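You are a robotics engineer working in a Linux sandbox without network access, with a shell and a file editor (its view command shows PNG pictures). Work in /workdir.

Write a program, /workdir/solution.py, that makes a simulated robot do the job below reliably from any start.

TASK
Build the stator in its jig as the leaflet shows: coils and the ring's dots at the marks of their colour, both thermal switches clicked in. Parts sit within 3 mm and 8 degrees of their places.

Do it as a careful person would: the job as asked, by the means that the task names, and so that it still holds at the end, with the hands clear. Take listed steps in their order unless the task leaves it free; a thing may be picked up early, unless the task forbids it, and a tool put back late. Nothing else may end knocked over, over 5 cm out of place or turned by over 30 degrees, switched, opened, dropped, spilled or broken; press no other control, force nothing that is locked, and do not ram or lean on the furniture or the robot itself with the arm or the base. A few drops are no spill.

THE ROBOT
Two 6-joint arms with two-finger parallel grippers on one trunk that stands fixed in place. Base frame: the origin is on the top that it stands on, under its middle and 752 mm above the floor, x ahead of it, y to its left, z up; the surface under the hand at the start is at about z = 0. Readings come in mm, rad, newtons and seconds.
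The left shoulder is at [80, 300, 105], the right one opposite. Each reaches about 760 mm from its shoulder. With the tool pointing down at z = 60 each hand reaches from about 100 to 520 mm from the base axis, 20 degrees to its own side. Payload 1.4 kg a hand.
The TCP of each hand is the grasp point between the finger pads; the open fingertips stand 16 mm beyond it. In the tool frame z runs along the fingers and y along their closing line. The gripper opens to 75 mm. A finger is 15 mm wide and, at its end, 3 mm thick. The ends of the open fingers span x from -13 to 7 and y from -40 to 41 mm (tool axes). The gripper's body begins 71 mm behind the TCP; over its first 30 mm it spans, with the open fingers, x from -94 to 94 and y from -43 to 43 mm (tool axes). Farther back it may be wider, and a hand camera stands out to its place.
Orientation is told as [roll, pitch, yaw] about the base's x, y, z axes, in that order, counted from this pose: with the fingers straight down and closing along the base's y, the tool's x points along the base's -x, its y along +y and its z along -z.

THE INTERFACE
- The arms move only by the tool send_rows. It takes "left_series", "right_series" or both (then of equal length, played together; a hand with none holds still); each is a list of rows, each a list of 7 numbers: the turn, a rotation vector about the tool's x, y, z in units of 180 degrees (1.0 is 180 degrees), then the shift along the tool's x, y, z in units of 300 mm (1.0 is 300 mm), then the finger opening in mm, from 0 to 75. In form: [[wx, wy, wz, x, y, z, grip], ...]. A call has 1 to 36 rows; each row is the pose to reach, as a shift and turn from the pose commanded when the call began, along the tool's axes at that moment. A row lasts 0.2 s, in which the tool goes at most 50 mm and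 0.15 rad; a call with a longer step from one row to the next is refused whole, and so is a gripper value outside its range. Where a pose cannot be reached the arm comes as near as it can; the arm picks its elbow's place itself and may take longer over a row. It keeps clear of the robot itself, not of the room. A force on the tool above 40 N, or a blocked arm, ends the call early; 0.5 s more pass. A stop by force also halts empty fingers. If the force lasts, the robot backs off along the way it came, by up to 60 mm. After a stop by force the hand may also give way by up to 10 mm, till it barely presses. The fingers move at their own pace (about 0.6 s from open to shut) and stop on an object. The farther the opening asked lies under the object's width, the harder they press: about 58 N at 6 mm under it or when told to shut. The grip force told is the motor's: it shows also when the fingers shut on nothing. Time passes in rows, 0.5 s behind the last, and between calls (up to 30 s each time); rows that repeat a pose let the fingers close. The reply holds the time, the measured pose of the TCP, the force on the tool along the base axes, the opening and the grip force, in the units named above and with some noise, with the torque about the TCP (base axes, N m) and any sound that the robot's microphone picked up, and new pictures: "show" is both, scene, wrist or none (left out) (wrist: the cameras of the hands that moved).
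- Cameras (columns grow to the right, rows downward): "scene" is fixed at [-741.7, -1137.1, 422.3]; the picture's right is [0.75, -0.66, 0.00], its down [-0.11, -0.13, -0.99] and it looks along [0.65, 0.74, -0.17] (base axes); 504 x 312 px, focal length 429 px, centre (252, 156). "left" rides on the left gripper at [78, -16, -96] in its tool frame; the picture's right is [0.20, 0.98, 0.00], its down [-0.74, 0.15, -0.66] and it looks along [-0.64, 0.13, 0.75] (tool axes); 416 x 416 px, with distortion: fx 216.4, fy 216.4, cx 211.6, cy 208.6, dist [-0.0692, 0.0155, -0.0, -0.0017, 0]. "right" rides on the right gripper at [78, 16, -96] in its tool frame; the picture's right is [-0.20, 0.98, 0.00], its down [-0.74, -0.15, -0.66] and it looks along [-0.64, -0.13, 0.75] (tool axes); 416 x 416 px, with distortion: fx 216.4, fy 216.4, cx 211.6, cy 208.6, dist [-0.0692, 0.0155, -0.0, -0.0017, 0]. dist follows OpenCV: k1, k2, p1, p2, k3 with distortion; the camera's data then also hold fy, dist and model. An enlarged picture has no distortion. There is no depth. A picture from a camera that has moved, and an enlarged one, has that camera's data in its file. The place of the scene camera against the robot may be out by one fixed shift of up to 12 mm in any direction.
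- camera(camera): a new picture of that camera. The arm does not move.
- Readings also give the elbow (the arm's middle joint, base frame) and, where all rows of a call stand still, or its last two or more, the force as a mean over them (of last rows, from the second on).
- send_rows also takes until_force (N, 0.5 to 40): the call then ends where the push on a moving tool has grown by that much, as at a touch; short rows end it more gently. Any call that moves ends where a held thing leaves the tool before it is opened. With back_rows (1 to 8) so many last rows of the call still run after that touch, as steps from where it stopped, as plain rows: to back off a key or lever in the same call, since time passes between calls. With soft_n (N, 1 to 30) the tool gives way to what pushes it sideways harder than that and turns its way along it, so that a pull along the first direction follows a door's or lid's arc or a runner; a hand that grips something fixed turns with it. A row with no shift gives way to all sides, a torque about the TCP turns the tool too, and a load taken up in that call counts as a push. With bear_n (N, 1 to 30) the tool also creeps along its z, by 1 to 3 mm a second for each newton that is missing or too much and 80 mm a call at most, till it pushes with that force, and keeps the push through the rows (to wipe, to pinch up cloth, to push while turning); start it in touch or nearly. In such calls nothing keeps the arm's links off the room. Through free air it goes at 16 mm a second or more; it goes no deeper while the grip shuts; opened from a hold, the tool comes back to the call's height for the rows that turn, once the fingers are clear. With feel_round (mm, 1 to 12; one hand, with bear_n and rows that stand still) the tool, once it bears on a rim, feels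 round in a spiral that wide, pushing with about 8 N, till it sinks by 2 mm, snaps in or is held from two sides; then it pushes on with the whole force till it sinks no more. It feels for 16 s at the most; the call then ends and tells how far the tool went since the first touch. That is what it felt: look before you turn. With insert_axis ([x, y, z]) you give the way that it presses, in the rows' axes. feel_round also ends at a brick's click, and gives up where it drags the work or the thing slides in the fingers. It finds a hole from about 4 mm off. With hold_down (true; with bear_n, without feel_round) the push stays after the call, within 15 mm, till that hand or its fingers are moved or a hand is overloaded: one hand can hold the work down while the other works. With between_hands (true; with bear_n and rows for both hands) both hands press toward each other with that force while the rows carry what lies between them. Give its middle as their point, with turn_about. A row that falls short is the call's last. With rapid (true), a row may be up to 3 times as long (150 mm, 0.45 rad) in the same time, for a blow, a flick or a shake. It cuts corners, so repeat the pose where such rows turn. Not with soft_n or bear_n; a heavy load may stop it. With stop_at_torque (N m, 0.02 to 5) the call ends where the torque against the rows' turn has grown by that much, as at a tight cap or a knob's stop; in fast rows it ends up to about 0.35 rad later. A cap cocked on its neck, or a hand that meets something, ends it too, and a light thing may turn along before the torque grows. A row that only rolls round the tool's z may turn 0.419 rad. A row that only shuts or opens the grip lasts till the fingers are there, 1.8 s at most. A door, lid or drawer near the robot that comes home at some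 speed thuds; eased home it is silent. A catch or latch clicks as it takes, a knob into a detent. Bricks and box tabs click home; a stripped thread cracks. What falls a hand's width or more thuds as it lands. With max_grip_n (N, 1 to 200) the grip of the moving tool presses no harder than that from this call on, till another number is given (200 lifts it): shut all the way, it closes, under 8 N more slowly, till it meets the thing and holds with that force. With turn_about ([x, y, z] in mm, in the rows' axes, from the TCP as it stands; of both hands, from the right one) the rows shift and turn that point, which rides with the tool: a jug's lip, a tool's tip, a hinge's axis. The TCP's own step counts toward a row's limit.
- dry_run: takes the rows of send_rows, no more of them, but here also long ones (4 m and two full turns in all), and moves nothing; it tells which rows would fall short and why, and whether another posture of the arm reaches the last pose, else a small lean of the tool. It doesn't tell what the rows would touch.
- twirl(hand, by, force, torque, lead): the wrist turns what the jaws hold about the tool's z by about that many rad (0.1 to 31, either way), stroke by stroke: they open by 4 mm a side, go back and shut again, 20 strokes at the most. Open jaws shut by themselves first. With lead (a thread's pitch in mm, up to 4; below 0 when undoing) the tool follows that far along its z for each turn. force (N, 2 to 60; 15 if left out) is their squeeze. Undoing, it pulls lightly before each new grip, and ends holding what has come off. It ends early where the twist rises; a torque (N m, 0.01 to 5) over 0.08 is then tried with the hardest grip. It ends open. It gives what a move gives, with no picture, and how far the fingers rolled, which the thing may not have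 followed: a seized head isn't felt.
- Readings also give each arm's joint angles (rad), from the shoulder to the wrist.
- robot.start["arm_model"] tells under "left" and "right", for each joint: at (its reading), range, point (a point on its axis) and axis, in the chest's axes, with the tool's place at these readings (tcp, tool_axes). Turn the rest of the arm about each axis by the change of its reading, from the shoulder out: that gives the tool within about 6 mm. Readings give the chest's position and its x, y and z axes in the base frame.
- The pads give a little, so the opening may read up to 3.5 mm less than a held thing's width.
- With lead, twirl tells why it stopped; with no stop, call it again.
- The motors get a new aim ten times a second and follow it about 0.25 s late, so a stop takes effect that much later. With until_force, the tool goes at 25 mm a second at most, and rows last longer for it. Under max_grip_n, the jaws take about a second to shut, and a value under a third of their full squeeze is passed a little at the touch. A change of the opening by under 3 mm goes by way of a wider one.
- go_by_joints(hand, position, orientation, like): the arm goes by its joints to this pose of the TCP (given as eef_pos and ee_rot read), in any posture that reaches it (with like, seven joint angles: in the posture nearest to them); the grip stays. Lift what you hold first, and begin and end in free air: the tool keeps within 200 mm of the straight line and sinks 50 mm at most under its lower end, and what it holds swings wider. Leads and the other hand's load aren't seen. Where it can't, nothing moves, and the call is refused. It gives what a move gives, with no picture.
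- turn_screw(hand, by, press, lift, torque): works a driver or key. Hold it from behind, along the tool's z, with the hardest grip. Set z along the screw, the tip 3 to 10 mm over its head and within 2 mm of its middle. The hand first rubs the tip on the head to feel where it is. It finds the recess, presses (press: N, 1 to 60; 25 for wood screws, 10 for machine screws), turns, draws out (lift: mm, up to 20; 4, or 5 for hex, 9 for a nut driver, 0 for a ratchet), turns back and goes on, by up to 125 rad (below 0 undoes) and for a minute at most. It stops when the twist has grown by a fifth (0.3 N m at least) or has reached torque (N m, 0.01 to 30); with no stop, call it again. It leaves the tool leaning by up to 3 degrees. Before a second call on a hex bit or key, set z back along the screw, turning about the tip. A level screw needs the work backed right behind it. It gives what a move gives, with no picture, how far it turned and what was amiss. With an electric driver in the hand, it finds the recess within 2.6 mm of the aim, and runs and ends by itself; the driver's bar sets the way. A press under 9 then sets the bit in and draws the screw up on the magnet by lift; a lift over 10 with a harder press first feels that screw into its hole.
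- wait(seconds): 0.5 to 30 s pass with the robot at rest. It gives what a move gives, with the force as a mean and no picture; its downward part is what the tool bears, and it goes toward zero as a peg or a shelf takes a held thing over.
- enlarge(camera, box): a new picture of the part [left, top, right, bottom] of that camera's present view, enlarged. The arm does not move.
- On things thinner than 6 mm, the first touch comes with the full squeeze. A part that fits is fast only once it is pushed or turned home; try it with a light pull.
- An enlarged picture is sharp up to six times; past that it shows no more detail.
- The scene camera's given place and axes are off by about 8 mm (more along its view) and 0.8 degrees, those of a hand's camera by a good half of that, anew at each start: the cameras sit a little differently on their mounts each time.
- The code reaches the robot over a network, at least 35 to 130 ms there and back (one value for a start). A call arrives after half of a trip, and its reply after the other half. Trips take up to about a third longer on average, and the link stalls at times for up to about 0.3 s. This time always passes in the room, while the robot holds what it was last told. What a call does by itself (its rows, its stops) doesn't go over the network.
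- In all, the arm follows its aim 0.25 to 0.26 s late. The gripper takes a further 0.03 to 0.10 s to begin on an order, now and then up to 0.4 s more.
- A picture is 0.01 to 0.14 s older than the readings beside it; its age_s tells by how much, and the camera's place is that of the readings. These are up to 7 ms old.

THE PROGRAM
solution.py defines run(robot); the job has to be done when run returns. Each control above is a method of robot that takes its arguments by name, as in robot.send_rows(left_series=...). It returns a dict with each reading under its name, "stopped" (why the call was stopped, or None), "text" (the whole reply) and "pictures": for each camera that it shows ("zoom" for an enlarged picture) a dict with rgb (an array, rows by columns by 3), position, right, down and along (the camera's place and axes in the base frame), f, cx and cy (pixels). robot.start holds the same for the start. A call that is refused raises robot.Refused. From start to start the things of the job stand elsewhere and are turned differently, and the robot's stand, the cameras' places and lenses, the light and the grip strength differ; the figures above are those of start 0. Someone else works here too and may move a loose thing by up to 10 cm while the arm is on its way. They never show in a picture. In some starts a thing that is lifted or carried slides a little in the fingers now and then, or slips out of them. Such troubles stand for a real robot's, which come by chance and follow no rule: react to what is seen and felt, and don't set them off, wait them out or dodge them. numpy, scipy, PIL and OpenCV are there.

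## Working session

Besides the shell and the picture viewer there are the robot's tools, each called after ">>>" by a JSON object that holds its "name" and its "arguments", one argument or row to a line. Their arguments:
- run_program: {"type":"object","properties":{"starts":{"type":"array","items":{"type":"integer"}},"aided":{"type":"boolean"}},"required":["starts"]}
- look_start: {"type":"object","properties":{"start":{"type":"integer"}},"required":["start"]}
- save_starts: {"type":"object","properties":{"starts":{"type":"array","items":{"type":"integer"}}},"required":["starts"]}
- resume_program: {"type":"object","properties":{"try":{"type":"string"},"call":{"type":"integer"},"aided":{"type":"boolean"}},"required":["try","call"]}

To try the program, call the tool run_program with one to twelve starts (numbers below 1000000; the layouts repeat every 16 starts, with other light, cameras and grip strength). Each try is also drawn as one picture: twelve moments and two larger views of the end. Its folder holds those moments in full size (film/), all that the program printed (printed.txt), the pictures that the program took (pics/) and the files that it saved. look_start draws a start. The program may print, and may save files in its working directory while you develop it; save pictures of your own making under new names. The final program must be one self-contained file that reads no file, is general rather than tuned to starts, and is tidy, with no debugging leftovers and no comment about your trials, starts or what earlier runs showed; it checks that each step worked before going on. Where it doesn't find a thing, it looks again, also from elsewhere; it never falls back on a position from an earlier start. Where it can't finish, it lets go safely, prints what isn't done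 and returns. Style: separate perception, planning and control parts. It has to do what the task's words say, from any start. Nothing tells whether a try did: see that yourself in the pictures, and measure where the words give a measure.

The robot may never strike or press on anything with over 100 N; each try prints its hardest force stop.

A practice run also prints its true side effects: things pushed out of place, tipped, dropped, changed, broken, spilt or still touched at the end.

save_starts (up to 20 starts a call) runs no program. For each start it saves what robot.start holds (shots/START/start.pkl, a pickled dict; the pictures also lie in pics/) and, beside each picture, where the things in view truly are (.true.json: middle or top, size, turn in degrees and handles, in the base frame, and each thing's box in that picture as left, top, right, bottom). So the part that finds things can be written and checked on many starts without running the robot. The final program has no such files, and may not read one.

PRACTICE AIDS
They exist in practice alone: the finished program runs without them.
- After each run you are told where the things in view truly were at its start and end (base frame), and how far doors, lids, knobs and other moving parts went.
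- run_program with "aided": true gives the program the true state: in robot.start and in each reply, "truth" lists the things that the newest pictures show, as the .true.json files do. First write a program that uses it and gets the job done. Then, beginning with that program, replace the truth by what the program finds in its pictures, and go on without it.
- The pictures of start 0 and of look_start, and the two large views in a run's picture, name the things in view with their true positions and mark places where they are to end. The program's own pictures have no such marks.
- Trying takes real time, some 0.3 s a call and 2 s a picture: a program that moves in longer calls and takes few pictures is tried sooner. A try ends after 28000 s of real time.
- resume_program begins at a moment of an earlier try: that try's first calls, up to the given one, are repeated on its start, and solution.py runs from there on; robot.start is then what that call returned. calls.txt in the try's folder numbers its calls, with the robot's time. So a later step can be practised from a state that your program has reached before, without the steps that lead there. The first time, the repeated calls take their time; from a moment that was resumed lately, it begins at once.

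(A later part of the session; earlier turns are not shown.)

```bash
cd /workdir && ls && wc -l src/*.py dev/*.py | tail -60 && cat mk.sh
```

```text
__pycache__
dev
mk.sh
mont.py
pics
runs
shots
solution.py
src
src_030
start0
    93 src/a_geometry.py
   202 src/b_shapes.py
   141 src/c_arm.py
   418 src/d_perception.py
   371 src/e_planning.py
   165 src/f_control.py
   469 src/g_job.py
    21 dev/arm0.py
    40 dev/base.py
    12 dev/c0.py
    21 dev/cam.py
     9 dev/do.py
    58 dev/dots.py
    23 dev/e1.py
    24 dev/e2.py
    42 dev/e3.py
    23 dev/e4.py
    25 dev/e5.py
    11 dev/e6.py
    11 dev/ed.py
    75 dev/eng.py
    37 dev/ffit.py
    42 dev/fitkin.py
    31 dev/fitkin2.py
    47 dev/fitkin3.py
    31 dev/k.py
    34 dev/kin.py
     1 dev/lib.py
    43 dev/models.py
    14 dev/mont.py
    17 dev/paints.py
    41 dev/pf2.py
    37 dev/pfit.py
    40 dev/rec.py
     8 dev/show.py
    21 dev/sl.py
    17 dev/t.py
    46 dev/tail0.py
    13 dev/x1.py
    11 dev/x2.py
    40 dev/x3.py
    22 dev/x4.py
    20 dev/x5.py
    28 dev/x6.py
     4 dev/x7.py
     7 dev/x8.py
     8 dev/x9.py
  2914 total
#!/bin/sh
cd /workdir; cat src/[a-h]_*.py dev/rec.py dev/tail0.py "$@" > solution.py; python3 -m py_compile solution.py
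```

```bash
cd /workdir && cat src/a_geometry.py src/b_shapes.py src/c_arm.py
```

```text
"""Builds the stator in its jig: yoke, six coils, six wedges, link ring, two thermal switches.

Lengths are in mm, angles in rad, poses are 4 x 4 matrices. The world frame lies close to the
robot's base frame, with the bench top at z = 0. The file has these parts: geometry, shapes,
arm model, perception, planning, control, and the job itself.
"""
import functools
import itertools

import cv2
import numpy as np
from scipy.sparse.csgraph import dijkstra
from scipy.spatial import ConvexHull
from scipy.spatial.transform import Rotation

# ======================================================================================
# Geometry
# ======================================================================================

X, Y, Z = np.eye(3)
DEG = np.pi / 180
DOWN = np.diag([-1.0, 1.0, -1.0])  # the tool's axes with the fingers straight down


def unit(v):
    return v / (np.linalg.norm(v, axis=-1, keepdims=True) + 1e-12)


def skew(a):
    return np.array([[0, -a[2], a[1]], [a[2], 0, -a[0]], [-a[1], a[0], 0]])


def spin(axis, angle):
    k = skew(axis)
    return np.eye(3) + np.sin(angle) * k + (1 - np.cos(angle)) * k @ k


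def frame(rotation=np.eye(3), position=(0, 0, 0)):
    pose = np.eye(4)
    pose[:3, :3], pose[:3, 3] = rotation, position
    return pose


def shift(x=0.0, y=0.0, z=0.0):
    return frame(position=(x, y, z))


def turn(axis, angle, about=np.zeros(3)):
    rotation = spin(axis, angle)
    return frame(rotation, about - rotation @ about)


def inverse(pose):
    return frame(pose[:3, :3].T, -pose[:3, :3].T @ pose[:3, 3])


def apply(pose, points):
    return np.asarray(points) @ pose[:3, :3].T + pose[:3, 3]


def from_twist(twist):
    """Pose from a shift and a rotation vector."""
    return frame(Rotation.from_rotvec(twist[3:]).as_matrix(), twist[:3])


def to_twist(pose):
    return np.r_[pose[:3, 3], Rotation.from_matrix(pose[:3, :3]).as_rotvec()]


def lever(pose, point):
    """Maps a small twist in the axes of a pose to the shift of a point and a turn, in world axes."""
    rotation = pose[:3, :3]
    return np.block([[rotation, -skew(point - pose[:3, 3]) @ rotation], [np.zeros((3, 3)), rotation]])


def heading(pose):
    return np.arctan2(pose[1, 0], pose[0, 0])


def apart(a, b):
    """Distance of two points seen from above."""
    return np.hypot(a[0] - b[0], a[1] - b[1])


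def angle_between(a, b):
    return np.arccos(np.clip((np.sum(a[:3, :3] * b[:3, :3]) - 1) / 2, -1, 1))


def certainty(*spreads):
    """Information matrix of independent errors."""
    return np.diag(1 / np.square(np.array(spreads, float)))


# ======================================================================================
# Shapes: every thing is a set of painted convex solids
# ======================================================================================

PAINTS = {  # usual colour, and how far its tint strays (see tint)
    'bench': ((146, 132, 108), (.025, .025, .25)), 'plate': ((48, 48, 48), (.04, .04, .25)),
    'red': ((161, 41, 43), (.2, .08, .25)), 'yellow': ((194, 157, 36), (.05, .22, .22)),
    'blue': ((40, 66, 145), (.14, .12, .25)), 'white': ((190, 184, 168), (.03, .035, .3)),
    'steel': ((72, 71, 66), (.04, .04, .45)), 'iron': ((64, 61, 57), (.05, .05, .4)),
    'copper': ((94, 41, 13), (.15, .2, .3)), 'brass': ((110, 85, 35), (.2, .3, .4)),
    'green': ((58, 119, 94), (.15, .06, .35)), 'black': ((42, 43, 43), (.06, .06, .4)),
    'orange': ((185, 88, 40), (.08, .1, .2)), 'tin': ((101, 91, 74), (.04, .04, .25)),
    'finger': ((66, 66, 68), (.04, .04, .3))}
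PAINT_NAMES = list(PAINTS)
ALBEDO, STRAY = np.array(list(PAINTS.values()), np.float32).transpose(1, 0, 2)
CREASED = np.isin(PAINT_NAMES, ('red', 'yellow', 'blue', 'white', 'iron', 'black', 'orange'))  # their folds show
COLOURS = ('red', 'yellow', 'blue')
PLATE_TOP = 8.0
MARK_RADIUS = 72.0
FINGERTIP = 14.0  # from the TCP to the end of the fingers


class Body:
    """Solids given as (corners, paint, spacing of the edge samples or 0 for none)."""

    def __init__(self, solids):
        self.corners = np.vstack([corners for corners, _, _ in solids])
        self.centre = (self.corners.min(0) + self.corners.max(0)) / 2
        self.radius = np.linalg.norm(self.corners - self.centre, axis=1).max()
        self.solids, samples, outline = [], [], [self.corners]
        for corners, paint, spacing in solids:
            planes = ConvexHull(corners).equations
            planes = planes[np.unique(planes.round(5) + 0.0, axis=0, return_index=True)[1]]
            middle = corners.mean(0)
            self.solids.append((planes, PAINT_NAMES.index(paint), middle,
                                np.linalg.norm(corners - middle, axis=1).max()))
            if spacing:
                samples += self._edge_samples(corners, planes, spacing)
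            outline += [sample[0] for sample in self._edge_samples(corners, planes, 2 * spacing or self.radius / 12)]
        self.outline = np.unique(np.vstack(outline).round(), axis=0, return_index=True)[1]
        self.outline = np.vstack(outline)[self.outline]
        samples = np.array(samples).reshape(-1, 4, 3)
        self.points, self.tangents, self.faces = samples[:, 0], samples[:, 1], samples[:, 2:]

    @staticmethod
    def _edge_samples(corners, planes, spacing):
        on = abs(corners @ planes[:, :3].T + planes[:, 3]) < 2e-3
        is_decal = np.ptp(corners[:, 2]) < 0.2
        samples = []
        for i, j in zip(*np.nonzero(np.triu(on.astype(int) @ on.T == 2, 1))):
            edge = corners[j] - corners[i]
            length = np.linalg.norm(edge)
            if length < 0.8 or is_decal and corners[i, 2] < corners[:, 2].max():
                continue
            count = max(1, round(length / spacing))
            samples += [[corners[i] + edge * (k + 0.5) / count, edge / length, *planes[on[i] & on[j], :3]]
                        for k in range(count)]
        return samples

    def clearance(self, points, limit):
        """Lower bound of the distance from the points to the body, at most the limit."""
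        points = points[np.linalg.norm(points - self.centre, axis=1) < self.radius + limit]
        if not len(points):
            return limit
        return min(limit, *((points @ planes[:, :3].T + planes[:, 3]).max(1).min() for planes, *_ in self.solids))


def prism(outline, bottom, top):
    return np.array([[x, y, z] for z in (bottom, top) for x, y in outline], float)


def box(x0, x1, y0, y1, z0, z1):
    return prism([(x0, y0), (x1, y0), (x1, y1), (x0, y1)], z0, z1)


def taper(x0, half0, x1, half1, z0, z1):
    return prism([(x0, -half0), (x1, -half1), (x1, half1), (x0, half0)], z0, z1)


def circle(radius, count, x=0.0):
    angles = np.arange(count) * 2 * np.pi / count
    return np.c_[x + radius * np.cos(angles), radius * np.sin(angles)]


def turned(corners, degrees):
    return corners @ spin(Z, degrees * DEG).T


@functools.cache
def jig_body(marks):
    """Origin on the plate's top; mark k lies at k * 60 degrees."""
    solids = [(box(-81.1, 81.1, -81.1, 81.1, -PLATE_TOP, 0), 'plate', 0),
              (np.vstack([prism(circle(18.5, 24), 0, 33), prism(circle(16.5, 24), 33, 35)[24:]]), 'steel', 0)]
    for k, colour in enumerate(marks):
        solids += [(turned(prism(circle(7.5, 20, MARK_RADIUS), 0, 0.05), 60 * k), colour, 3),
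                   (turned(box(44.7, 50.9, -5, 5, 0, 9), 60 * k + 30), 'iron', 0)]
    block = np.vstack([box(51.5, 60, -17, 17, 0, 17.5), box(53.5, 58, -15, 15, 17.5, 19.5)[4:]])
    return Body(solids + [(turned(block, angle), 'white', 0) for angle in (60, 180, 300)])


def yoke_body():
    """A hexagonal ring with a dovetail slot in the middle of each side."""
    slope, corner = np.tan(30 * DEG), (55 * np.cos(30 * DEG), 27.5)
    back = [(46, -46 * slope), (corner[0], -corner[1]), (51, -21.7), (51, 21.7), corner, (46, 46 * slope)]
    cheeks = [[(40, s * 4.6), (46, s * 6.75), (46, s * 46 * slope), (40, s * 40 * slope)] for s in (1, -1)]
    return Body([(turned(prism(outline, 0, 28), 60 * k), 'iron', 3) for k in range(6) for outline in [back] + cheeks])


def coil_body(colour):
    """Origin under the tab, x toward the dovetail."""
    winding = np.vstack([taper(-5.95, 9.27, 10.4, 18.22, 3.1, 42.9), taper(-5.95, 6.17, 10.4, 15.12, 0, 46)])
    return Body([(winding, 'copper', 2), (box(11, 11.2, -17.37, 17.37, 4, 42.2), colour, 4),
                 (taper(11.2, 3.9, 17.4, 6.23, 9.4, 37.1), 'iron', 1.5),
                 (taper(-8.97, 7.6, -5.95, 9.27, 9.4, 37.1), 'iron', 2),
                 (box(-8.96, 8.96, -5.96, 5.96, 44.8, 57.7), colour, 1), (box(-1, 6.95, -0.9, 0.9, 57.7, 63), 'brass', 1.5)])


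@functools.cache
def ring_body(marks):
    outer, inner = circle(41, 24), circle(15, 24)
    solids = [(prism([inner[k], outer[k], outer[k - 1], inner[k - 1]], 11, 16), 'green', 5) for k in range(24)]
    solids += [(turned(taper(13.5, 7.8, 37.5, 21.6, 6, 11), 60 * k + 30), 'green', 0) for k in range(6)]
    solids += [(turned(prism(circle(5.23, 16, 33), 16, 16.05), 60 * k), c, 2) for k, c in enumerate(marks)]
    walls = [box(20.6, 23.63, -11.4, 11.4, 16, 24), box(32.37, 35.4, -11.4, 11.4, 16, 24),
             box(23.63, 32.37, 8.38, 11.4, 16, 24), box(23.63, 32.37, -11.4, -8.38, 16, 24)]
    return Body(solids + [(turned(wall, angle), 'black', 2) for angle in (90, 270) for wall in walls])


def finger_body(side):
    levels = [(FINGERTIP, -4.6, 6.75, -0.15, 2.86), (-11.8, -28, 6.9, 0.65, 7.15), (-55, -64.5, 6.6, 3.1, 25.25)]
    rings = [[(x, side * y, z) for x in (x0, x1) for y in (y0, y1)] for z, x0, x1, y0, y1 in levels]
    return Body([(np.array(a + b), 'finger', spacing) for a, b, spacing in zip(rings, rings[1:], (1.5, 3))])


YOKE = yoke_body()
COILS = {colour: coil_body(colour) for colour in COLOURS}
WEDGE = Body([(box(-12.1, 12.1, -2.34, 2.34, 0, 57.6), 'white', 1.5)])
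SWITCH = Body([(box(-7.9, 7.9, -3.95, 3.95, 0, 12.7), 'tin', 1), (box(-7.9, 7.9, -3.95, 3.95, 12.7, 23.5), 'orange', 1)])
RACK = Body([(box(-19.9, 19.9, -125, 125, 0, 3.3), 'plate', 5), (box(-18.7, 18.7, -105, 105, 3.3, 18.6), 'plate', 5)])
RACK_SLOTS = [shift(0, 36 * k - 90, 4) for k in range(6)]
FINGERS = {side: finger_body(side) for side in (1, -1)}
PALM = Body([(box(-80, 7, -62, 62, -101, -55), 'finger', 0)])
WRIST = Body([(box(-90, 94, -45, 45, -125, -71), 'finger', 0), (box(-90, 5, -45, 45, -250, -125), 'finger', 0)])
MAST = Body([(prism(circle(45, 12), 0, 700), 'steel', 0)])
PARKED_ARM = Body([(box(-70, 70, -75, 260, 0, 450), 'finger', 0)])  # origin under its shoulder, y outward


def hand_scene(tool, opening):
    """The hand as (body, pose) pairs, fingers first."""
    return [(body, tool @ shift(y=side * opening / 2)) for side, body in FINGERS.items()] + [(PALM, tool)]


def hand_bulk(tool, opening):
    return hand_scene(tool, opening) + [(WRIST, tool)]


def gap(movers, others, limit):
    """Least distance between two lists of (body, pose) pairs, at most the limit."""
    for (a, pose_a), (b, pose_b) in itertools.product(movers, others):
        between = inverse(pose_b) @ pose_a
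        if np.linalg.norm(apply(between, a.centre) - b.centre) < a.radius + b.radius + limit:
            limit = b.clearance(apply(between, a.outline), limit)
            limit = a.clearance(apply(inverse(between), b.outline), limit)
    return limit


def lowest(scene):
    return min(apply(pose, body.corners)[:, 2].min() for body, pose in scene)


def highest(scene):
    return max(apply(pose, body.corners)[:, 2].max() for body, pose in scene)


def cast(scene, origin, rays):
    """Casts unit rays into a scene of (body, pose) pairs over the bench: range, paint, normal, index."""
    reach, paints = np.full(len(rays), 1e4), np.zeros(len(rays), int)
    normals, owners = np.tile(Z, (len(rays), 1)), np.full(len(rays), -1)

    def toward(directions, centre, radius):
        gap = centre @ centre - radius ** 2
        return directions @ centre > np.sqrt(gap) if gap > 0 else np.ones(len(directions), bool)

    for index, (body, pose) in enumerate(scene):
        start, local = (origin - pose[:3, 3]) @ pose[:3, :3], rays @ pose[:3, :3]
        near = np.nonzero(toward(local, body.centre - start, body.radius))[0]
        local = local[near]
        for planes, paint, middle, radius in body.solids if len(near) else ():
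            aimed = toward(local, middle - start, radius)
            if not aimed.any():
                continue
            slopes = local[aimed] @ planes[:, :3].T + 1e-12
            ranges = -(planes[:, :3] @ start + planes[:, 3]) / slopes
            entries = np.where(slopes < 0, ranges, -1e9)
            entry, chosen = entries.max(1), near[aimed]
            hit = (entry < np.where(slopes > 0, ranges, 1e9).min(1)) & (entry > 0) & (entry < reach[chosen])
            chosen = chosen[hit]
            reach[chosen], paints[chosen], owners[chosen] = entry[hit], paint, index
            normals[chosen] = planes[entries[hit].argmax(1), :3] @ pose[:3, :3].T
    return reach, paints, normals, owners


# ======================================================================================
# Arm model: nominal kinematics, and the true arm as calibrated against the jig
# ======================================================================================

SIDES = {'left': 1.0, 'right': -1.0}
JOINT_LOW = np.array([-2.583, -1.535, 0.035, -1.535, 0.035, -2.059])
JOINT_HIGH = np.array([3.019, 2.059, 3.054, 1.535, 3.106, 2.059])
JOINT_REFERENCE = np.array([0, 0, 1, 1, 1, 0]) * np.pi / 2


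def shoulder(side):
    return np.array([60, 300 * SIDES[side], 105.0])


def chain(side, joints):
    """Nominal tool pose, and a point on each joint's axis and its direction."""
    sign, y = SIDES[side], 300 * SIDES[side]
    points = np.array([[60, y, 64], [80, y, 105], [80, y, 369], [325, y, 429], [325, y, 355], [325, y, 319.7]])
    axes = np.array([-sign * Z, Y, Y, Y, sign * X, sign * Z])
    motion = np.eye(4)
    for k, angle in enumerate(joints - JOINT_REFERENCE):
        step = turn(axes[k], angle, points[k])
        points[k], axes[k] = apply(motion, points[k]), motion[:3, :3] @ axes[k]
        motion = motion @ step
    return motion @ frame(DOWN, (281, y, 188.75)), points, axes


def forward(side, joints):
    return chain(side, joints)[0]


def backward(side, tool):
    """Nominal joint angles for a tool pose, or None beyond the reach."""
    sign = SIDES[side]
    wrist = apply(tool, (-44, 0, -166.25)) - shoulder(side)
    bearing = np.arctan2(wrist[1], wrist[0])
    local = spin(Z, -bearing) @ tool[:3, :3]
    sway, pitch = np.arcsin(np.clip(local[1, 2], -1, 1)), np.arctan2(-local[0, 2], -local[2, 2])
    across = (spin(Y, pitch) @ spin(X, sway)).T @ local[:, 0]
    out, up = np.hypot(wrist[0], wrist[1]) - 20 + 74 * np.sin(pitch), wrist[2] + 74 * np.cos(pitch)
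    upper, fore, span = 264.0, np.hypot(245, 60), np.hypot(out, up)
    if span > upper + fore - 4:
        return None
    bend = np.arccos(np.clip((span ** 2 - upper ** 2 - fore ** 2) / (2 * upper * fore), -1, 1))
    lift = np.arctan2(out, up) - np.arctan2(fore * np.sin(bend), upper + fore * np.cos(bend))
    elbow = bend + np.arctan2(60, 245)
    return np.array([(-sign * bearing - JOINT_LOW[0]) % (2 * np.pi) + JOINT_LOW[0], lift, elbow,
                     pitch + np.pi - lift - elbow, np.pi / 2 + sign * sway, sign * np.arctan2(-across[1], -across[0])])


def room(joints):
    """Distance to the nearest joint limit."""
    return -1.0 if joints is None else min((joints - JOINT_LOW).min(), (JOINT_HIGH - joints).min())


def gravity_torques(side, joints):
    tool, points, axes = chain(side, joints)
    centres = np.array([(points[1] + points[2]) / 2, (points[2] + points[3]) / 2, points[3], apply(tool, (-40, 0, -110))])
    weights = 9.81e-3 * np.array([1.47, 0.98, 0.8, 0.9]) * (np.array([1, 2, 3, 5]) >= np.arange(6)[:, None])
    moments = weights @ centres - weights.sum(1)[:, None] * points
    return (np.cross(moments, -Z) * axes).sum(1)


class ArmModel:
    """Where the camera and the fingers truly are at given joint readings.

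    Five groups of six errors: base pose, joint zeros, sag per N m, play, and camera mount.
    """
    EXPECTED = np.r_[0, 0, 0, 0, -0.9 * DEG, np.zeros(7), np.array([0, .045, .07, .33, .85, 0, -.175, -.03, -.012, -.02, -.06, -.05]) * DEG,
                     np.zeros(6)]
    SPREAD = np.r_[3, 3, 3, .015, .015, 1e-4, np.full(6, 0.04),
                   np.array([1e-3, .02, .03, .12, .2, .03, .025, .02, .01, .01, .02, .02]) * DEG, 1, 1, 1.5, .005, .005, .005]

    def __init__(self, side, nominal_mount):
        self.side, self.nominal_mount = side, nominal_mount
        self.mount = nominal_mount  # the camera in the frame of the fingers
        self.errors = self.EXPECTED.copy()

    def _base(self):
        pivot = shift(*shoulder(self.side))
        return pivot @ from_twist(self.errors[:6]) @ inverse(pivot)

    def _loads(self, joints, lead):
        return np.array([np.ones(6), gravity_torques(self.side, joints), np.tanh(400 * lead) * np.ones(6)])

    def _bend(self, joints, lead):
        return (self.errors[6:24].reshape(3, 6) * self._loads(joints, lead)).sum(0)

    def camera(self, joints, lead=0.0):
        """lead: how far the joints' commands lie ahead of their readings."""
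        flange = self._base() @ forward(self.side, joints + self._bend(joints, lead))
        return flange @ self.mount @ from_twist(self.errors[24:])

    def tool(self, joints, lead=0.0):
        return self.camera(joints, lead) @ inverse(self.mount)

    def joints(self, tool):
        """Joint readings that put the fingers at a true pose, or None beyond the reach."""
        flange = tool @ self.mount @ inverse(self.mount @ from_twist(self.errors[24:]))
        joints = backward(self.side, inverse(self._base()) @ flange)
        return None if joints is None else joints - self._bend(joints, 0.0)

    def sensitivity(self, joints, lead, point):
        """How a point that rides with the camera shifts and turns with each error."""
        base = self._base()
        _, points, axes = chain(self.side, joints + self._bend(joints, lead))
        points, axes = apply(base, points), axes @ base[:3, :3].T
        by_joint = np.c_[np.cross(axes, point - points), axes].T
        return np.hstack([lever(base @ shift(*shoulder(self.side)), point),
                          *(by_joint * load for load in self._loads(joints, lead)),
                          lever(self.camera(joints, lead), point)])


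def calibrate(models, sightings, jig):
    """Fits both arms' errors and the jig's place to sightings of the jig; returns its pose.

    A sighting is (side, joints, lead, jig pose in the camera's frame, information of that pose).
    """
    size = len(ArmModel.EXPECTED)
    columns = {side: slice(3 + k * size, 3 + (k + 1) * size) for k, side in enumerate(models)}
    prior = certainty(1e3, 1e3, 10, *np.tile(ArmModel.SPREAD, len(models)))
    for _ in range(4):
        normal = prior.copy()
        pull = prior @ np.r_[0, 0, 0, np.concatenate([model.EXPECTED - model.errors for model in models.values()])]
        for side, joints, lead, in_camera, information in sightings:
            seen = models[side].camera(joints, lead) @ in_camera
            misfit = to_twist(inverse(jig) @ seen)
            slope = np.zeros((6, len(pull)))
            slope[[0, 1, 5], [0, 1, 2]] = -1
            slope[:, columns[side]] = lever(jig, jig[:3, 3]).T @ models[side].sensitivity(joints, lead, seen[:3, 3])
            weight = np.linalg.inv(np.linalg.inv(information) + np.diag(np.square([.25, .25, .2, .0012, .0012, .001])))
            weight /= np.sqrt(1 + misfit @ weight @ misfit / 20)
            normal += slope.T @ weight @ slope
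            pull -= slope.T @ weight @ misfit
        step = np.linalg.solve(normal, pull)
        jig = jig @ shift(step[0], step[1]) @ turn(Z, step[2])
        for side, model in models.items():
            model.errors += step[columns[side]]
    return jig
```

```bash
cd /workdir && cat src/d_perception.py
```

```text
# ======================================================================================
# Perception
# ======================================================================================

class Picture:
    """A white-balanced picture with the true pose of its camera."""

    def __init__(self, data, pose, balance):
        self.rgb = data['rgb'].astype(np.float32) * np.float32(balance)
        self.pose, self.eye = pose, pose[:3, 3]
        self.f, self.middle = data['f'], np.array([data['cx'], data['cy']]) - 0.5
        self.distortion = np.array(data.get('dist', np.zeros(5)), float)
        self.size = np.array(self.rgb.shape[1::-1])

    def project(self, points):
        """Pixels of world points; points behind or far beside the camera land far outside."""
        local = apply(inverse(self.pose), points)
        ahead = np.hypot(local[..., 0], local[..., 1]) < 1.7 * local[..., 2]
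        x, y = (local[..., k] / np.where(ahead, local[..., 2], 1e9) for k in (0, 1))
        k1, k2, p1, p2, k3 = self.distortion
        r2 = x * x + y * y
        gain = 1 + r2 * (k1 + r2 * (k2 + r2 * k3))
        bent = np.stack([x * gain + 2 * p1 * x * y + p2 * (r2 + 2 * x * x),
                         y * gain + p1 * (r2 + 2 * y * y) + 2 * p2 * x * y], -1)
        return np.where(ahead[..., None], bent * self.f + self.middle, -1e4)

    def inside(self, pixels, margin=0.0):
        return ((pixels >= margin) & (pixels <= self.size - 1 - margin)).all(-1)

    def rays(self, pixels):
        flat = (np.asarray(pixels, float).reshape(-1, 1, 2) - self.middle) / self.f
        flat = cv2.undistortPointsIter(flat, np.eye(3), self.distortion, None, None, (3, 20, 1e-6))[:, 0]
        return unit(np.c_[flat, np.ones(len(flat))]) @ self.pose[:3, :3].T

    def on_level(self, pixels, height):
        rays = self.rays(pixels)
        return self.eye + rays * ((height - self.eye[2]) / np.minimum(rays[:, 2:], -1e-3))

    def scale(self, point):
        """Pixels per mm at a point."""
        return self.f / max(20.0, (point - self.eye) @ self.pose[:3, 2])

    def sample(self, pixels):
        pixels = pixels.astype(np.float32)
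        return cv2.remap(self.rgb, pixels[..., 0], pixels[..., 1], cv2.INTER_LINEAR, borderMode=cv2.BORDER_REPLICATE)


def camera_reading(data):
    left, _, right = np.linalg.svd(np.array([data['right'], data['down'], data['along']]).T)
    return frame(left @ right, data['position'])


def white_balance(pictures):
    """Channel gains that give the bench, which fills most of the upper part of a view, its usual colour."""
    pixels = np.vstack([data['rgb'][:170:4, ::4].reshape(-1, 3) for data in pictures]).astype(float)
    bench = np.median(pixels, axis=0)
    for _ in range(3):
        bench = np.median(pixels[abs(np.log((pixels + 5) / (bench + 5))).max(1) < 0.35], axis=0)
    return ALBEDO[0] / bench


def colour_masks(rgb):
    hue, saturation, value = cv2.split(cv2.cvtColor(rgb, cv2.COLOR_RGB2HSV))
    vivid = (saturation > 0.52) & (value > 50)
    return {'red': vivid & ((hue < 8) | (hue > 335)), 'orange': vivid & (hue >= 8) & (hue < 30) & (value > 95),
            'yellow': vivid & (hue > 36) & (hue < 64) & (saturation > 0.6), 'blue': vivid & (hue > 214) & (hue < 250),
            'green': (saturation > 0.3) & (value > 45) & (hue > 125) & (hue < 178),
            'dark': (value < 72) & (saturation < 0.35) | (value < 140) & (saturation < 0.19),
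            'white': (value > 150) & (saturation < 0.18),
            'bench': (value > 85) & (value < 215) & (saturation > 0.19) & (saturation < 0.4) & (hue > 20) & (hue < 60)}


def blobs(picture, mask, height, least, most):
    """Pixel and place of each patch of a mask whose area at that height lies within the bounds (mm^2)."""
    _, _, stats, centres = cv2.connectedComponentsWithStats(mask.astype(np.uint8))
    found = []
    for count, pixel in zip(stats[1:, cv2.CC_STAT_AREA], centres[1:]):
        if count >= 10:
            point = picture.on_level(pixel, height)[0]
            sight = unit(point - picture.eye)
            if sight[2] < -0.35 and least < count / picture.scale(point) ** 2 * (sight @ picture.pose[:3, 2]) < most:
                found.append((pixel, point))
    return found


# ---- Fitting a body's edges to a picture ----

def visible_edges(picture, scene, count):
    """Edge samples of the first bodies of a scene that show with contrast: point, pixel, normal, step in colour."""
    points, tangents = [], []
    for body, pose in scene[:count]:
        facing = np.einsum('nij,nj->ni', body.faces, body.points - apply(inverse(pose), picture.eye)).min(1) < 0
        points.append(apply(pose, body.points[facing]))
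        tangents.append(body.tangents[facing] @ pose[:3, :3].T)
    points, tangents = np.vstack(points), np.vstack(tangents)
    shown = picture.inside(picture.project(points), 4)
    points, tangents = points[shown], tangents[shown]
    sights = unit(points - picture.eye)
    across = np.cross(sights, tangents)
    aside = unit(across) / picture.f
    reach, paints, normals, _ = cast(scene, picture.eye, np.vstack([sights, unit(sights + aside), unit(sights - aside)]))
    (_, one, other), (_, face, next_face) = np.split(paints, 3), np.split(normals, 3)
    steps = ALBEDO[one] - ALBEDO[other]
    faint = np.linalg.norm(steps, axis=1) < 45  # which side is brighter then depends on the light
    steps[faint] = ALBEDO[one[faint]]
    keep = ((reach[:len(points)] > np.linalg.norm(points - picture.eye, axis=1) - 0.3) & (np.linalg.norm(across, axis=1) > 0.25)
            & ((one != other) | CREASED[one] & ((face * next_face).sum(1) < 0.5)))
    points, pixels = points[keep], picture.project(points[keep])
    along = picture.project(points + 0.1 * tangents[keep]) - pixels
    normals = unit(along[:, ::-1] * (1, -1))
    normals *= np.sign(((picture.project(points + 0.1 * across[keep]) - pixels) * normals).sum(1))[:, None]
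    return points, pixels, normals, steps[keep], faint[keep]


def edge_profiles(picture, pixels, normals, steps, faint, span):
    """Offsets along the normals within a span of pixels; at each, the strength of the expected step in colour and its likeness."""
    offsets = np.arange(-np.ceil(2 * span) - 6, np.ceil(2 * span) + 7) / 2
    line = pixels[:, None] + normals[:, None] * offsets[:, None]
    profile = sum(picture.sample(line + side * normals[:, None, ::-1] * (1, -1)) for side in (-1, 0, 1)) / 3
    taps = np.arange(-4, 5)
    kernel = taps * np.exp(-taps ** 2 / 5.0)
    slope = np.lib.stride_tricks.sliding_window_view(profile, 9, axis=1) @ (2 * kernel / abs(kernel).sum())
    strength = np.einsum('nsc,nc->ns', slope, unit(steps))
    strength[faint] = abs(strength[faint])
    return offsets[4:-4], strength, strength / (np.linalg.norm(slope, axis=2) + 1e-6)


def seek_edges(picture, pixels, normals, steps, faint, span):
    """Offset along each normal, within a span of pixels, of the expected step in colour, and its strength."""
    offsets, strength, likeness = edge_profiles(picture, pixels, normals, steps, faint, span)
    offsets, likeness = offsets[1:-1], likeness[:, 1:-1]
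    before, here, after = strength[:, :-2], strength[:, 1:-1], strength[:, 2:]
    merit = ((here >= before) & (here > after) & (likeness > 0.5)) * here * likeness * np.exp(-0.75 * (offsets / span) ** 2)
    best = np.arange(len(pixels)), merit.argmax(1)
    finer = (before[best] - after[best]) / np.minimum(before[best] - 2 * here[best] + after[best], -1e-6)
    return offsets[best[1]] + np.clip(finer / 4, -0.5, 0.5), np.where(merit[best] > 0, here[best], 0)


def edge_slopes(picture, origin, points, pixels, normals):
    """How far each edge sample moves along its normal (pixels) with a twist in the axes of an origin."""
    slope = np.stack([((picture.project(points + 0.01 * axis) - pixels) * normals).sum(1) / 0.01 for axis in origin[:3, :3].T], 1)
    return np.c_[slope, np.cross(apply(inverse(origin), points), slope)]


def fit_edges(views, prior, spans):
    """Finds the small motion that lays bodies onto their edges in the pictures.

    A view is (picture, origin, moving bodies posed in that origin, other bodies). Each pass searches
    one span (mm). Returns the motion in the origin's axes, its information and the share of edges met.
    """
    twist, information, share = np.zeros(6), prior, 0.0
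    for span in spans:
        rows = []
        for picture, origin, movers, others in views:
            origin = origin @ from_twist(twist)
            scene = [(body, origin @ pose) for body, pose in movers] + others
            points, pixels, normals, steps, faint = visible_edges(picture, scene, len(movers))
            if len(points) < 8:
                continue
            scale = picture.scale(points.mean(0))
            width = max(1.5, span * scale)
            offset, strength = seek_edges(picture, pixels, normals, steps, faint, width)
            rows.append(np.c_[edge_slopes(picture, origin, points, pixels, normals), offset, strength,
                              np.where(faint, 0.3, 1), np.tile((width, np.hypot(0.3, 0.07 * scale)), (len(points), 1))])
        if not rows:
            return np.eye(4), prior, 0.0
        rows = np.vstack(rows)
        slopes, (offsets, strengths, worth, widths, slack) = rows[:, :6], rows[:, 6:].T
        trust = worth * np.minimum(strengths / 12, 1) / slack ** 2 * min(1.0, 80 * len(views) / worth.sum())
        step = np.zeros(6)
        for divisor in (2, 3, 4, 5, 5):
            weights = trust / (1 + ((offsets - slopes @ step) * divisor / widths) ** 2) * np.minimum(1, 3 / widths)
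            information = prior + (slopes.T * weights) @ slopes
            step = np.linalg.solve(information, (slopes.T * weights) @ offsets - prior @ twist)
        twist = to_twist(from_twist(twist) @ from_twist(step))
        share = np.average((strengths > 2.5) & (abs(offsets - slopes @ step) < 3 * slack), weights=worth)
    return from_twist(twist), information, share


def search_edges(view, twists, prior):
    """Like fit_edges for one view, but tries each of some twists first; returns the motion and the share."""
    picture, origin, movers, others = view
    points, pixels, normals, steps, faint = visible_edges(picture, [(body, origin @ pose) for body, pose in movers] + others, len(movers))
    if len(points) < 8:
        return np.eye(4), 0.0
    moves, scale = edge_slopes(picture, origin, points, pixels, normals) @ twists.T, picture.scale(points.mean(0))
    offsets, strength, likeness = edge_profiles(picture, pixels, normals, steps, faint, min(abs(moves).max(), 20 * scale) + 1)
    merit = np.float32(np.tanh(np.maximum(strength, 0) / 20) * likeness ** 2 * np.where(faint, 0.3, 1)[:, None])
    merit = cv2.dilate(merit, np.ones((1, 2 * int(0.8 * scale) + 1)))
    merits = np.take_along_axis(merit, np.clip(2 * (moves - offsets[0]) + 0.5, 0, len(offsets) - 1).astype(int), 1).sum(0)
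    results = []
    for _ in range(4):
        best = merits.argmax()
        start = from_twist(twists[best])
        motion, _, share = fit_edges([(picture, origin @ start, movers, others)], prior, (1.5, 1, 0.7, 0.6))
        results.append((start @ motion, share))
        merits[abs(moves - moves[:, [best]]).mean(0) < 0.7 * scale] = 0
    return max(results, key=lambda entry: entry[1] - 0.008 * np.sqrt(to_twist(entry[0]) @ prior @ to_twist(entry[0])))


def twist_grid(*ranges):
    return np.array(list(itertools.product(*map(np.atleast_1d, ranges))), float)


# ---- Matching a body's colours to a picture ----

def tint(rgb):
    """Red against green, blue against green, and brightness, each as a logarithm."""
    level = np.log(rgb + 20)
    return np.stack([level[..., 0] - level[..., 1], level[..., 2] - level[..., 1], level.mean(-1)], -1)


def paint_evidence(tints, paint):
    """How much better than the bench a paint explains each pixel, from -1 to 1."""
    def likeness(k):
        return np.exp(-np.square((tints - tint(ALBEDO[k])) / STRAY[k]).sum(-1) / 8)
    return likeness(paint) - likeness(0)


def match_poses(picture, bodies, poses, point, span, others):
    """Slides each pose of some bodies over the picture, up to a span (mm) round a point.

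    Returns (merit, pose) pairs, the best first; the poses keep their height.
    """
    centre = np.mean([apply(pose, body.centre) for body, pose in bodies], axis=0)
    radius = max(np.linalg.norm(apply(pose, body.centre) - centre) + body.radius for body, pose in bodies)
    cell = min(radius / 20, 2.5)
    half, extra = int(radius / cell) + 2, int(span / cell) + 1
    aim = np.array([point[0], point[1], apply(poses[0], centre)[2]])
    sight = unit(aim - picture.eye)
    right = unit(np.cross(picture.pose[:3, 1], sight))
    steps = np.arange(-half - extra, half + extra + 1) * cell
    grid = aim + steps[None, :, None] * right + steps[:, None, None] * np.cross(sight, right)
    pixels, rays = picture.project(grid), unit(grid - picture.eye)
    free = cast(others, picture.eye, rays.reshape(-1, 3))[0].reshape(grid.shape[:2]) > np.linalg.norm(aim - picture.eye)
    tints = tint(picture.sample(pixels))
    evidence = {paint: np.float32(paint_evidence(tints, paint) - 0.1) * (free & picture.inside(pixels))
                for paint in {paint for body, _ in bodies for _, paint, *_ in body.solids}}
    inner, found = rays[extra:-extra, extra:-extra], []
    for pose in poses:
        middle = apply(pose, centre)
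        pose = shift(*(aim + sight * (middle[2] - aim[2]) / sight[2] - middle)) @ pose
        paints = cast([(body, pose @ own) for body, own in bodies], picture.eye, inner.reshape(-1, 3))[1]
        paints = paints.reshape(inner.shape[:2])
        merit = sum(cv2.matchTemplate(evidence[paint], np.float32(paints == paint), cv2.TM_CCORR) for paint in evidence)
        row, column = np.unravel_index(merit.argmax(), merit.shape)
        ray = rays[row + half, column + half]
        place = picture.eye + ray * (middle[2] - picture.eye[2]) / min(ray[2], -0.05)
        found.append((merit[row, column], shift(*(place - apply(pose, centre))) @ pose))
    return sorted(found, key=lambda entry: -entry[0])


def colour_agreement(picture, bodies, others):
    """How well the bodies' paints show where they should (up to 1), and the share of them that is in sight."""
    corners = np.vstack([apply(pose, body.corners) for body, pose in bodies])
    centre = corners.mean(0)
    sight = unit(centre - picture.eye)
    right = unit(np.cross(picture.pose[:3, 1], sight))
    steps = np.linspace(-1, 1, 40) * np.linalg.norm(corners - centre, axis=1).max()
    grid = (centre + steps[None, :, None] * right + steps[:, None, None] * np.cross(sight, right)).reshape(-1, 3)
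    rays, pixels = unit(grid - picture.eye), picture.project(grid)
    reach, paints, _, owners = cast(bodies, picture.eye, rays)
    shown = (owners >= 0) & picture.inside(pixels) & (reach <= cast(others, picture.eye, rays)[0])
    if shown.sum() < 10:
        return 0.0, 0.0
    evidence = paint_evidence(tint(picture.sample(pixels[None, shown])[0]), paints[shown])
    ideal = paint_evidence(tint(ALBEDO[paints[shown]]), paints[shown])
    return evidence.sum() / ideal.sum(), shown.sum() / np.sum(owners >= 0)


def locate(picture, bodies, poses, point, span, others):
    """The pose, among some on the bench, in which bodies show near a point, and how sure that is (0 to 1)."""
    results, tried = [], []
    for _, pose in match_poses(picture, bodies, poses, point, span, others):
        if len(tried) < 4 and all(angle_between(pose, other) > 14 * DEG for other in tried):
            tried.append(pose)
            pose, share = settle(picture, bodies, pose, others)
            agreement, shown = colour_agreement(picture, [(body, pose @ own) for body, own in bodies], others)
            results.append((share * np.clip(agreement / 0.55, 0, 1) * min(1, shown / 0.5), pose))
    sureness, pose = max(results, key=lambda entry: entry[0])
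    return pose, sureness


def settle(picture, bodies, pose, others, spans=(3, 2, 1.2, 0.8, 0.6)):
    """Refines the pose of bodies that rest on something level; returns it and the share of edges met."""
    origin = shift(*apply(pose, bodies[0][0].centre))
    movers = [(body, inverse(origin) @ pose @ own) for body, own in bodies]
    motion, _, share = fit_edges([(picture, origin, movers, others)], certainty(10, 10, 2.5, .007, .007, .3), spans)
    return origin @ motion @ inverse(origin) @ pose, share


# ---- The jig, the hand and the leaflet ----

def mark_hexagons(picture):
    """Poses and mark colours of what looks like the jig's ring of six marks, the fullest first."""
    masks = colour_masks(picture.rgb)
    spots = [(k, pixel, point) for k, colour in enumerate(COLOURS)
             for pixel, point in blobs(picture, masks[colour], PLATE_TOP, 50, 290)]
    marks = prism(circle(MARK_RADIUS, 6), 0, 0)[:6]
    found = {}
    for (first, _, a), (second, _, b) in itertools.permutations(spots, 2):
        if first == second or abs(apart(a, b) / MARK_RADIUS - 1) > 0.25:
            continue
        centre = a + spin(Z, 60 * DEG) @ (b - a)
        colours = [(first + k * (second - first)) % 3 for k in range(6)]
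        pairs = [(k, n) for k in range(6) for n, (colour, _, point) in enumerate(spots)
                 if colour == colours[k] and apart(point, centre + turned(a - centre, 60 * k)) < 16]
        if len({k for k, _ in pairs}) == len(pairs) >= 4:
            pose = shift(*centre) @ turn(Z, np.arctan2(*(a - centre)[1::-1]))
            found[frozenset(n for _, n in pairs)] = pairs, pose, tuple(COLOURS[colour] for colour in colours)
    for pairs, pose, colours in sorted(found.values(), key=lambda entry: -len(entry[0]))[:4]:
        local, pixels = marks[[k for k, _ in pairs]], np.array([spots[n][1] for _, n in pairs])
        for _ in range(5):
            now = picture.project(apply(pose, local))
            slope = np.stack([(picture.project(apply(pose @ from_twist(1e-3 * axis), local)) - now).ravel() / 1e-3
                              for axis in np.eye(6)], 1)
            step = np.linalg.solve(slope.T @ slope + certainty(30, 30, 10, .05, .05, .3), slope.T @ (pixels - now).ravel())
            pose = pose @ from_twist(step)
        if pose[2, 2] > np.cos(15 * DEG) and abs(pose[2, 3] - PLATE_TOP) < 45:
            yield pose, colours


def find_jig(picture, expected=None):
    """(sureness, pose, mark colours, information) of the empty jig in a picture, or None.

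    expected: its pose and mark colours as far as they are known.
    """
    results = []
    for pose, colours in mark_hexagons(picture):
        for k in range(6):
            marks, start = colours[k:] + colours[:k], pose @ turn(Z, 60 * k * DEG)
            if marks[0] == 'red' and (expected is None or marks == expected[1] and angle_between(start, expected[0]) < 30 * DEG):
                view = picture, start, [(jig_body(marks), np.eye(4))], picture.hand
                motion, information, share = fit_edges([view], certainty(10, 10, 10, .1, .1, .1), (3, 1.5, 0.7, 0.5))
                agreement, _ = colour_agreement(picture, [(jig_body(marks), start @ motion)], picture.hand)
                if share > 0.6:
                    results.append((share * agreement, start @ motion, marks, information))
    return max(results, key=lambda entry: entry[0], default=None)


def fit_mount(pictures, mount):
    """The camera's pose in the frame of the fingers, from pictures of them."""
    views = [(picture, picture.pose @ inverse(mount), hand_scene(np.eye(4), picture.opening), []) for picture in pictures]
    motion, _, _ = fit_edges(views, certainty(5, 5, 5, .006, .006, .006), (10, 8, 6, 4, 3, 2, 1.2, 0.8, 0.8))
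    return inverse(motion) @ mount


def find_leaflet(pictures):
    """The leaflet as a tent on the line where white meets the bench: (body, pose), or None."""
    feet = []
    for picture in pictures:
        masks = colour_masks(picture.rgb)
        white = cv2.morphologyEx(np.uint8(masks['white']), cv2.MORPH_OPEN, np.ones((5, 5)))
        rim = cv2.dilate(white, np.ones((3, 3))) > white
        rows, columns = np.nonzero(rim & (cv2.dilate(np.uint8(masks['bench']), np.ones((5, 5))) > 0))
        if len(rows):
            points = picture.on_level(np.c_[columns, rows], 0)
            nearer = picture.project(points - 12 * unit((points - picture.eye) * (1, 1, 0)))
            nearer = np.clip(nearer, 0, picture.size - 1).astype(int)
            points = points[masks['bench'][nearer[:, 1], nearer[:, 0]], :2]
            feet.append(np.unique((points / 3).round(), axis=0) * 3)
    feet = np.vstack(feet + [np.zeros((0, 2))])
    feet = feet[(np.hypot(*feet.T) > 330) & (np.hypot(*feet.T) < 850)]
    best = 40, None, None
    for angle in np.arange(-90, 90, 1.5) * DEG:
        out = feet @ (np.cos(angle), np.sin(angle))
        counts = np.convolve(np.histogram(out, np.arange(340, 760, 4))[0], np.ones(3), 'same')
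        if counts.max() > best[0]:
            best = counts.max(), angle, 342 + 4 * counts.argmax()
    if best[1] is None:
        return None
    pose = turn(Z, best[1]) @ shift(best[2])
    local = apply(inverse(pose), np.c_[feet, np.zeros(len(feet))])
    low, high = np.percentile(local[abs(local[:, 0]) < 6, 1], (1, 99))
    tent = [(x, y, z) for x, z in ((0, 0), (96, 268), (193, 0)) for y in (min(low, high - 425), max(high, low + 425))]
    return Body([(np.array(tent), 'white', 0)]), pose


# ---- Loose things ----

def dark_outlines(picture, hand):
    """Places where the yoke or the wedge rack may stand: ('yoke' or 'rack', point, heading)."""
    steps = np.arange(-520, 521, 5.0)
    grid = picture.eye * (1, 1, 0) + np.stack([*np.meshgrid(steps, steps), np.full((len(steps),) * 2, 15)], -1)
    pixels, rays = picture.project(grid), unit(grid - picture.eye)
    seen = picture.inside(pixels) & (rays[..., 2] < -0.42)
    seen[seen] = cast(hand, picture.eye, rays[seen])[3] < 0
    masks = colour_masks(picture.sample(pixels))
    x, y = np.meshgrid(steps[72:-72], steps[72:-72])

    def share(mask, region, unseen):
        return cv2.filter2D(np.float32(np.where(seen, mask, unseen)), -1, np.float32(region / region.sum()),
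                            borderType=cv2.BORDER_CONSTANT)

    radius = np.hypot(x, y)
    merits = [('yoke', 0.0, share(masks['dark'], abs(radius - 47) < 7, 0.4) - share(masks['dark'], abs(radius - 80) < 12, 0.2)
               - 0.3 * share(masks['dark'], radius < 18, 0.5))]
    for angle in np.arange(0, 180, 7.5) * DEG:
        across, along = abs(x * np.cos(angle) + y * np.sin(angle)), abs(y * np.cos(angle) - x * np.sin(angle))
        bar = (across < 18) & (along < 120)
        merits.append(('rack', angle, share(masks['dark'] | masks['white'], bar, 0.4)
                       - share(masks['dark'], (across < 60) & (along < 150) & ((across > 30) | (along > 130)), 0.2)
                       - np.maximum(share(masks['white'], bar, 0) - 0.35, 0) * 2))
    for kind in ('yoke', 'rack'):
        _, angle, merit = max((entry for entry in merits if entry[0] == kind), key=lambda entry: entry[2].max())
        if merit.max() > 0.5:
            yield kind, grid[np.unravel_index(merit.argmax(), merit.shape)], angle


def colour_patches(picture):
    """Places where a coil (named by its colour), the ring or a switch may stand: (kind, point, no heading)."""
    masks = colour_masks(picture.rgb)
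    green = cv2.morphologyEx(np.uint8(masks['green']), cv2.MORPH_CLOSE, np.ones((3, 3)))
    found = [('ring', point, None) for _, point in blobs(picture, green, 14, 800, 6000)]
    found += [(colour, point, None) for colour in COLOURS for _, point in blobs(picture, masks[colour], 42, 110, 2000)]
    return found + [('switch', point, None) for _, point in blobs(picture, masks['orange'], 17, 50, 450)]
```

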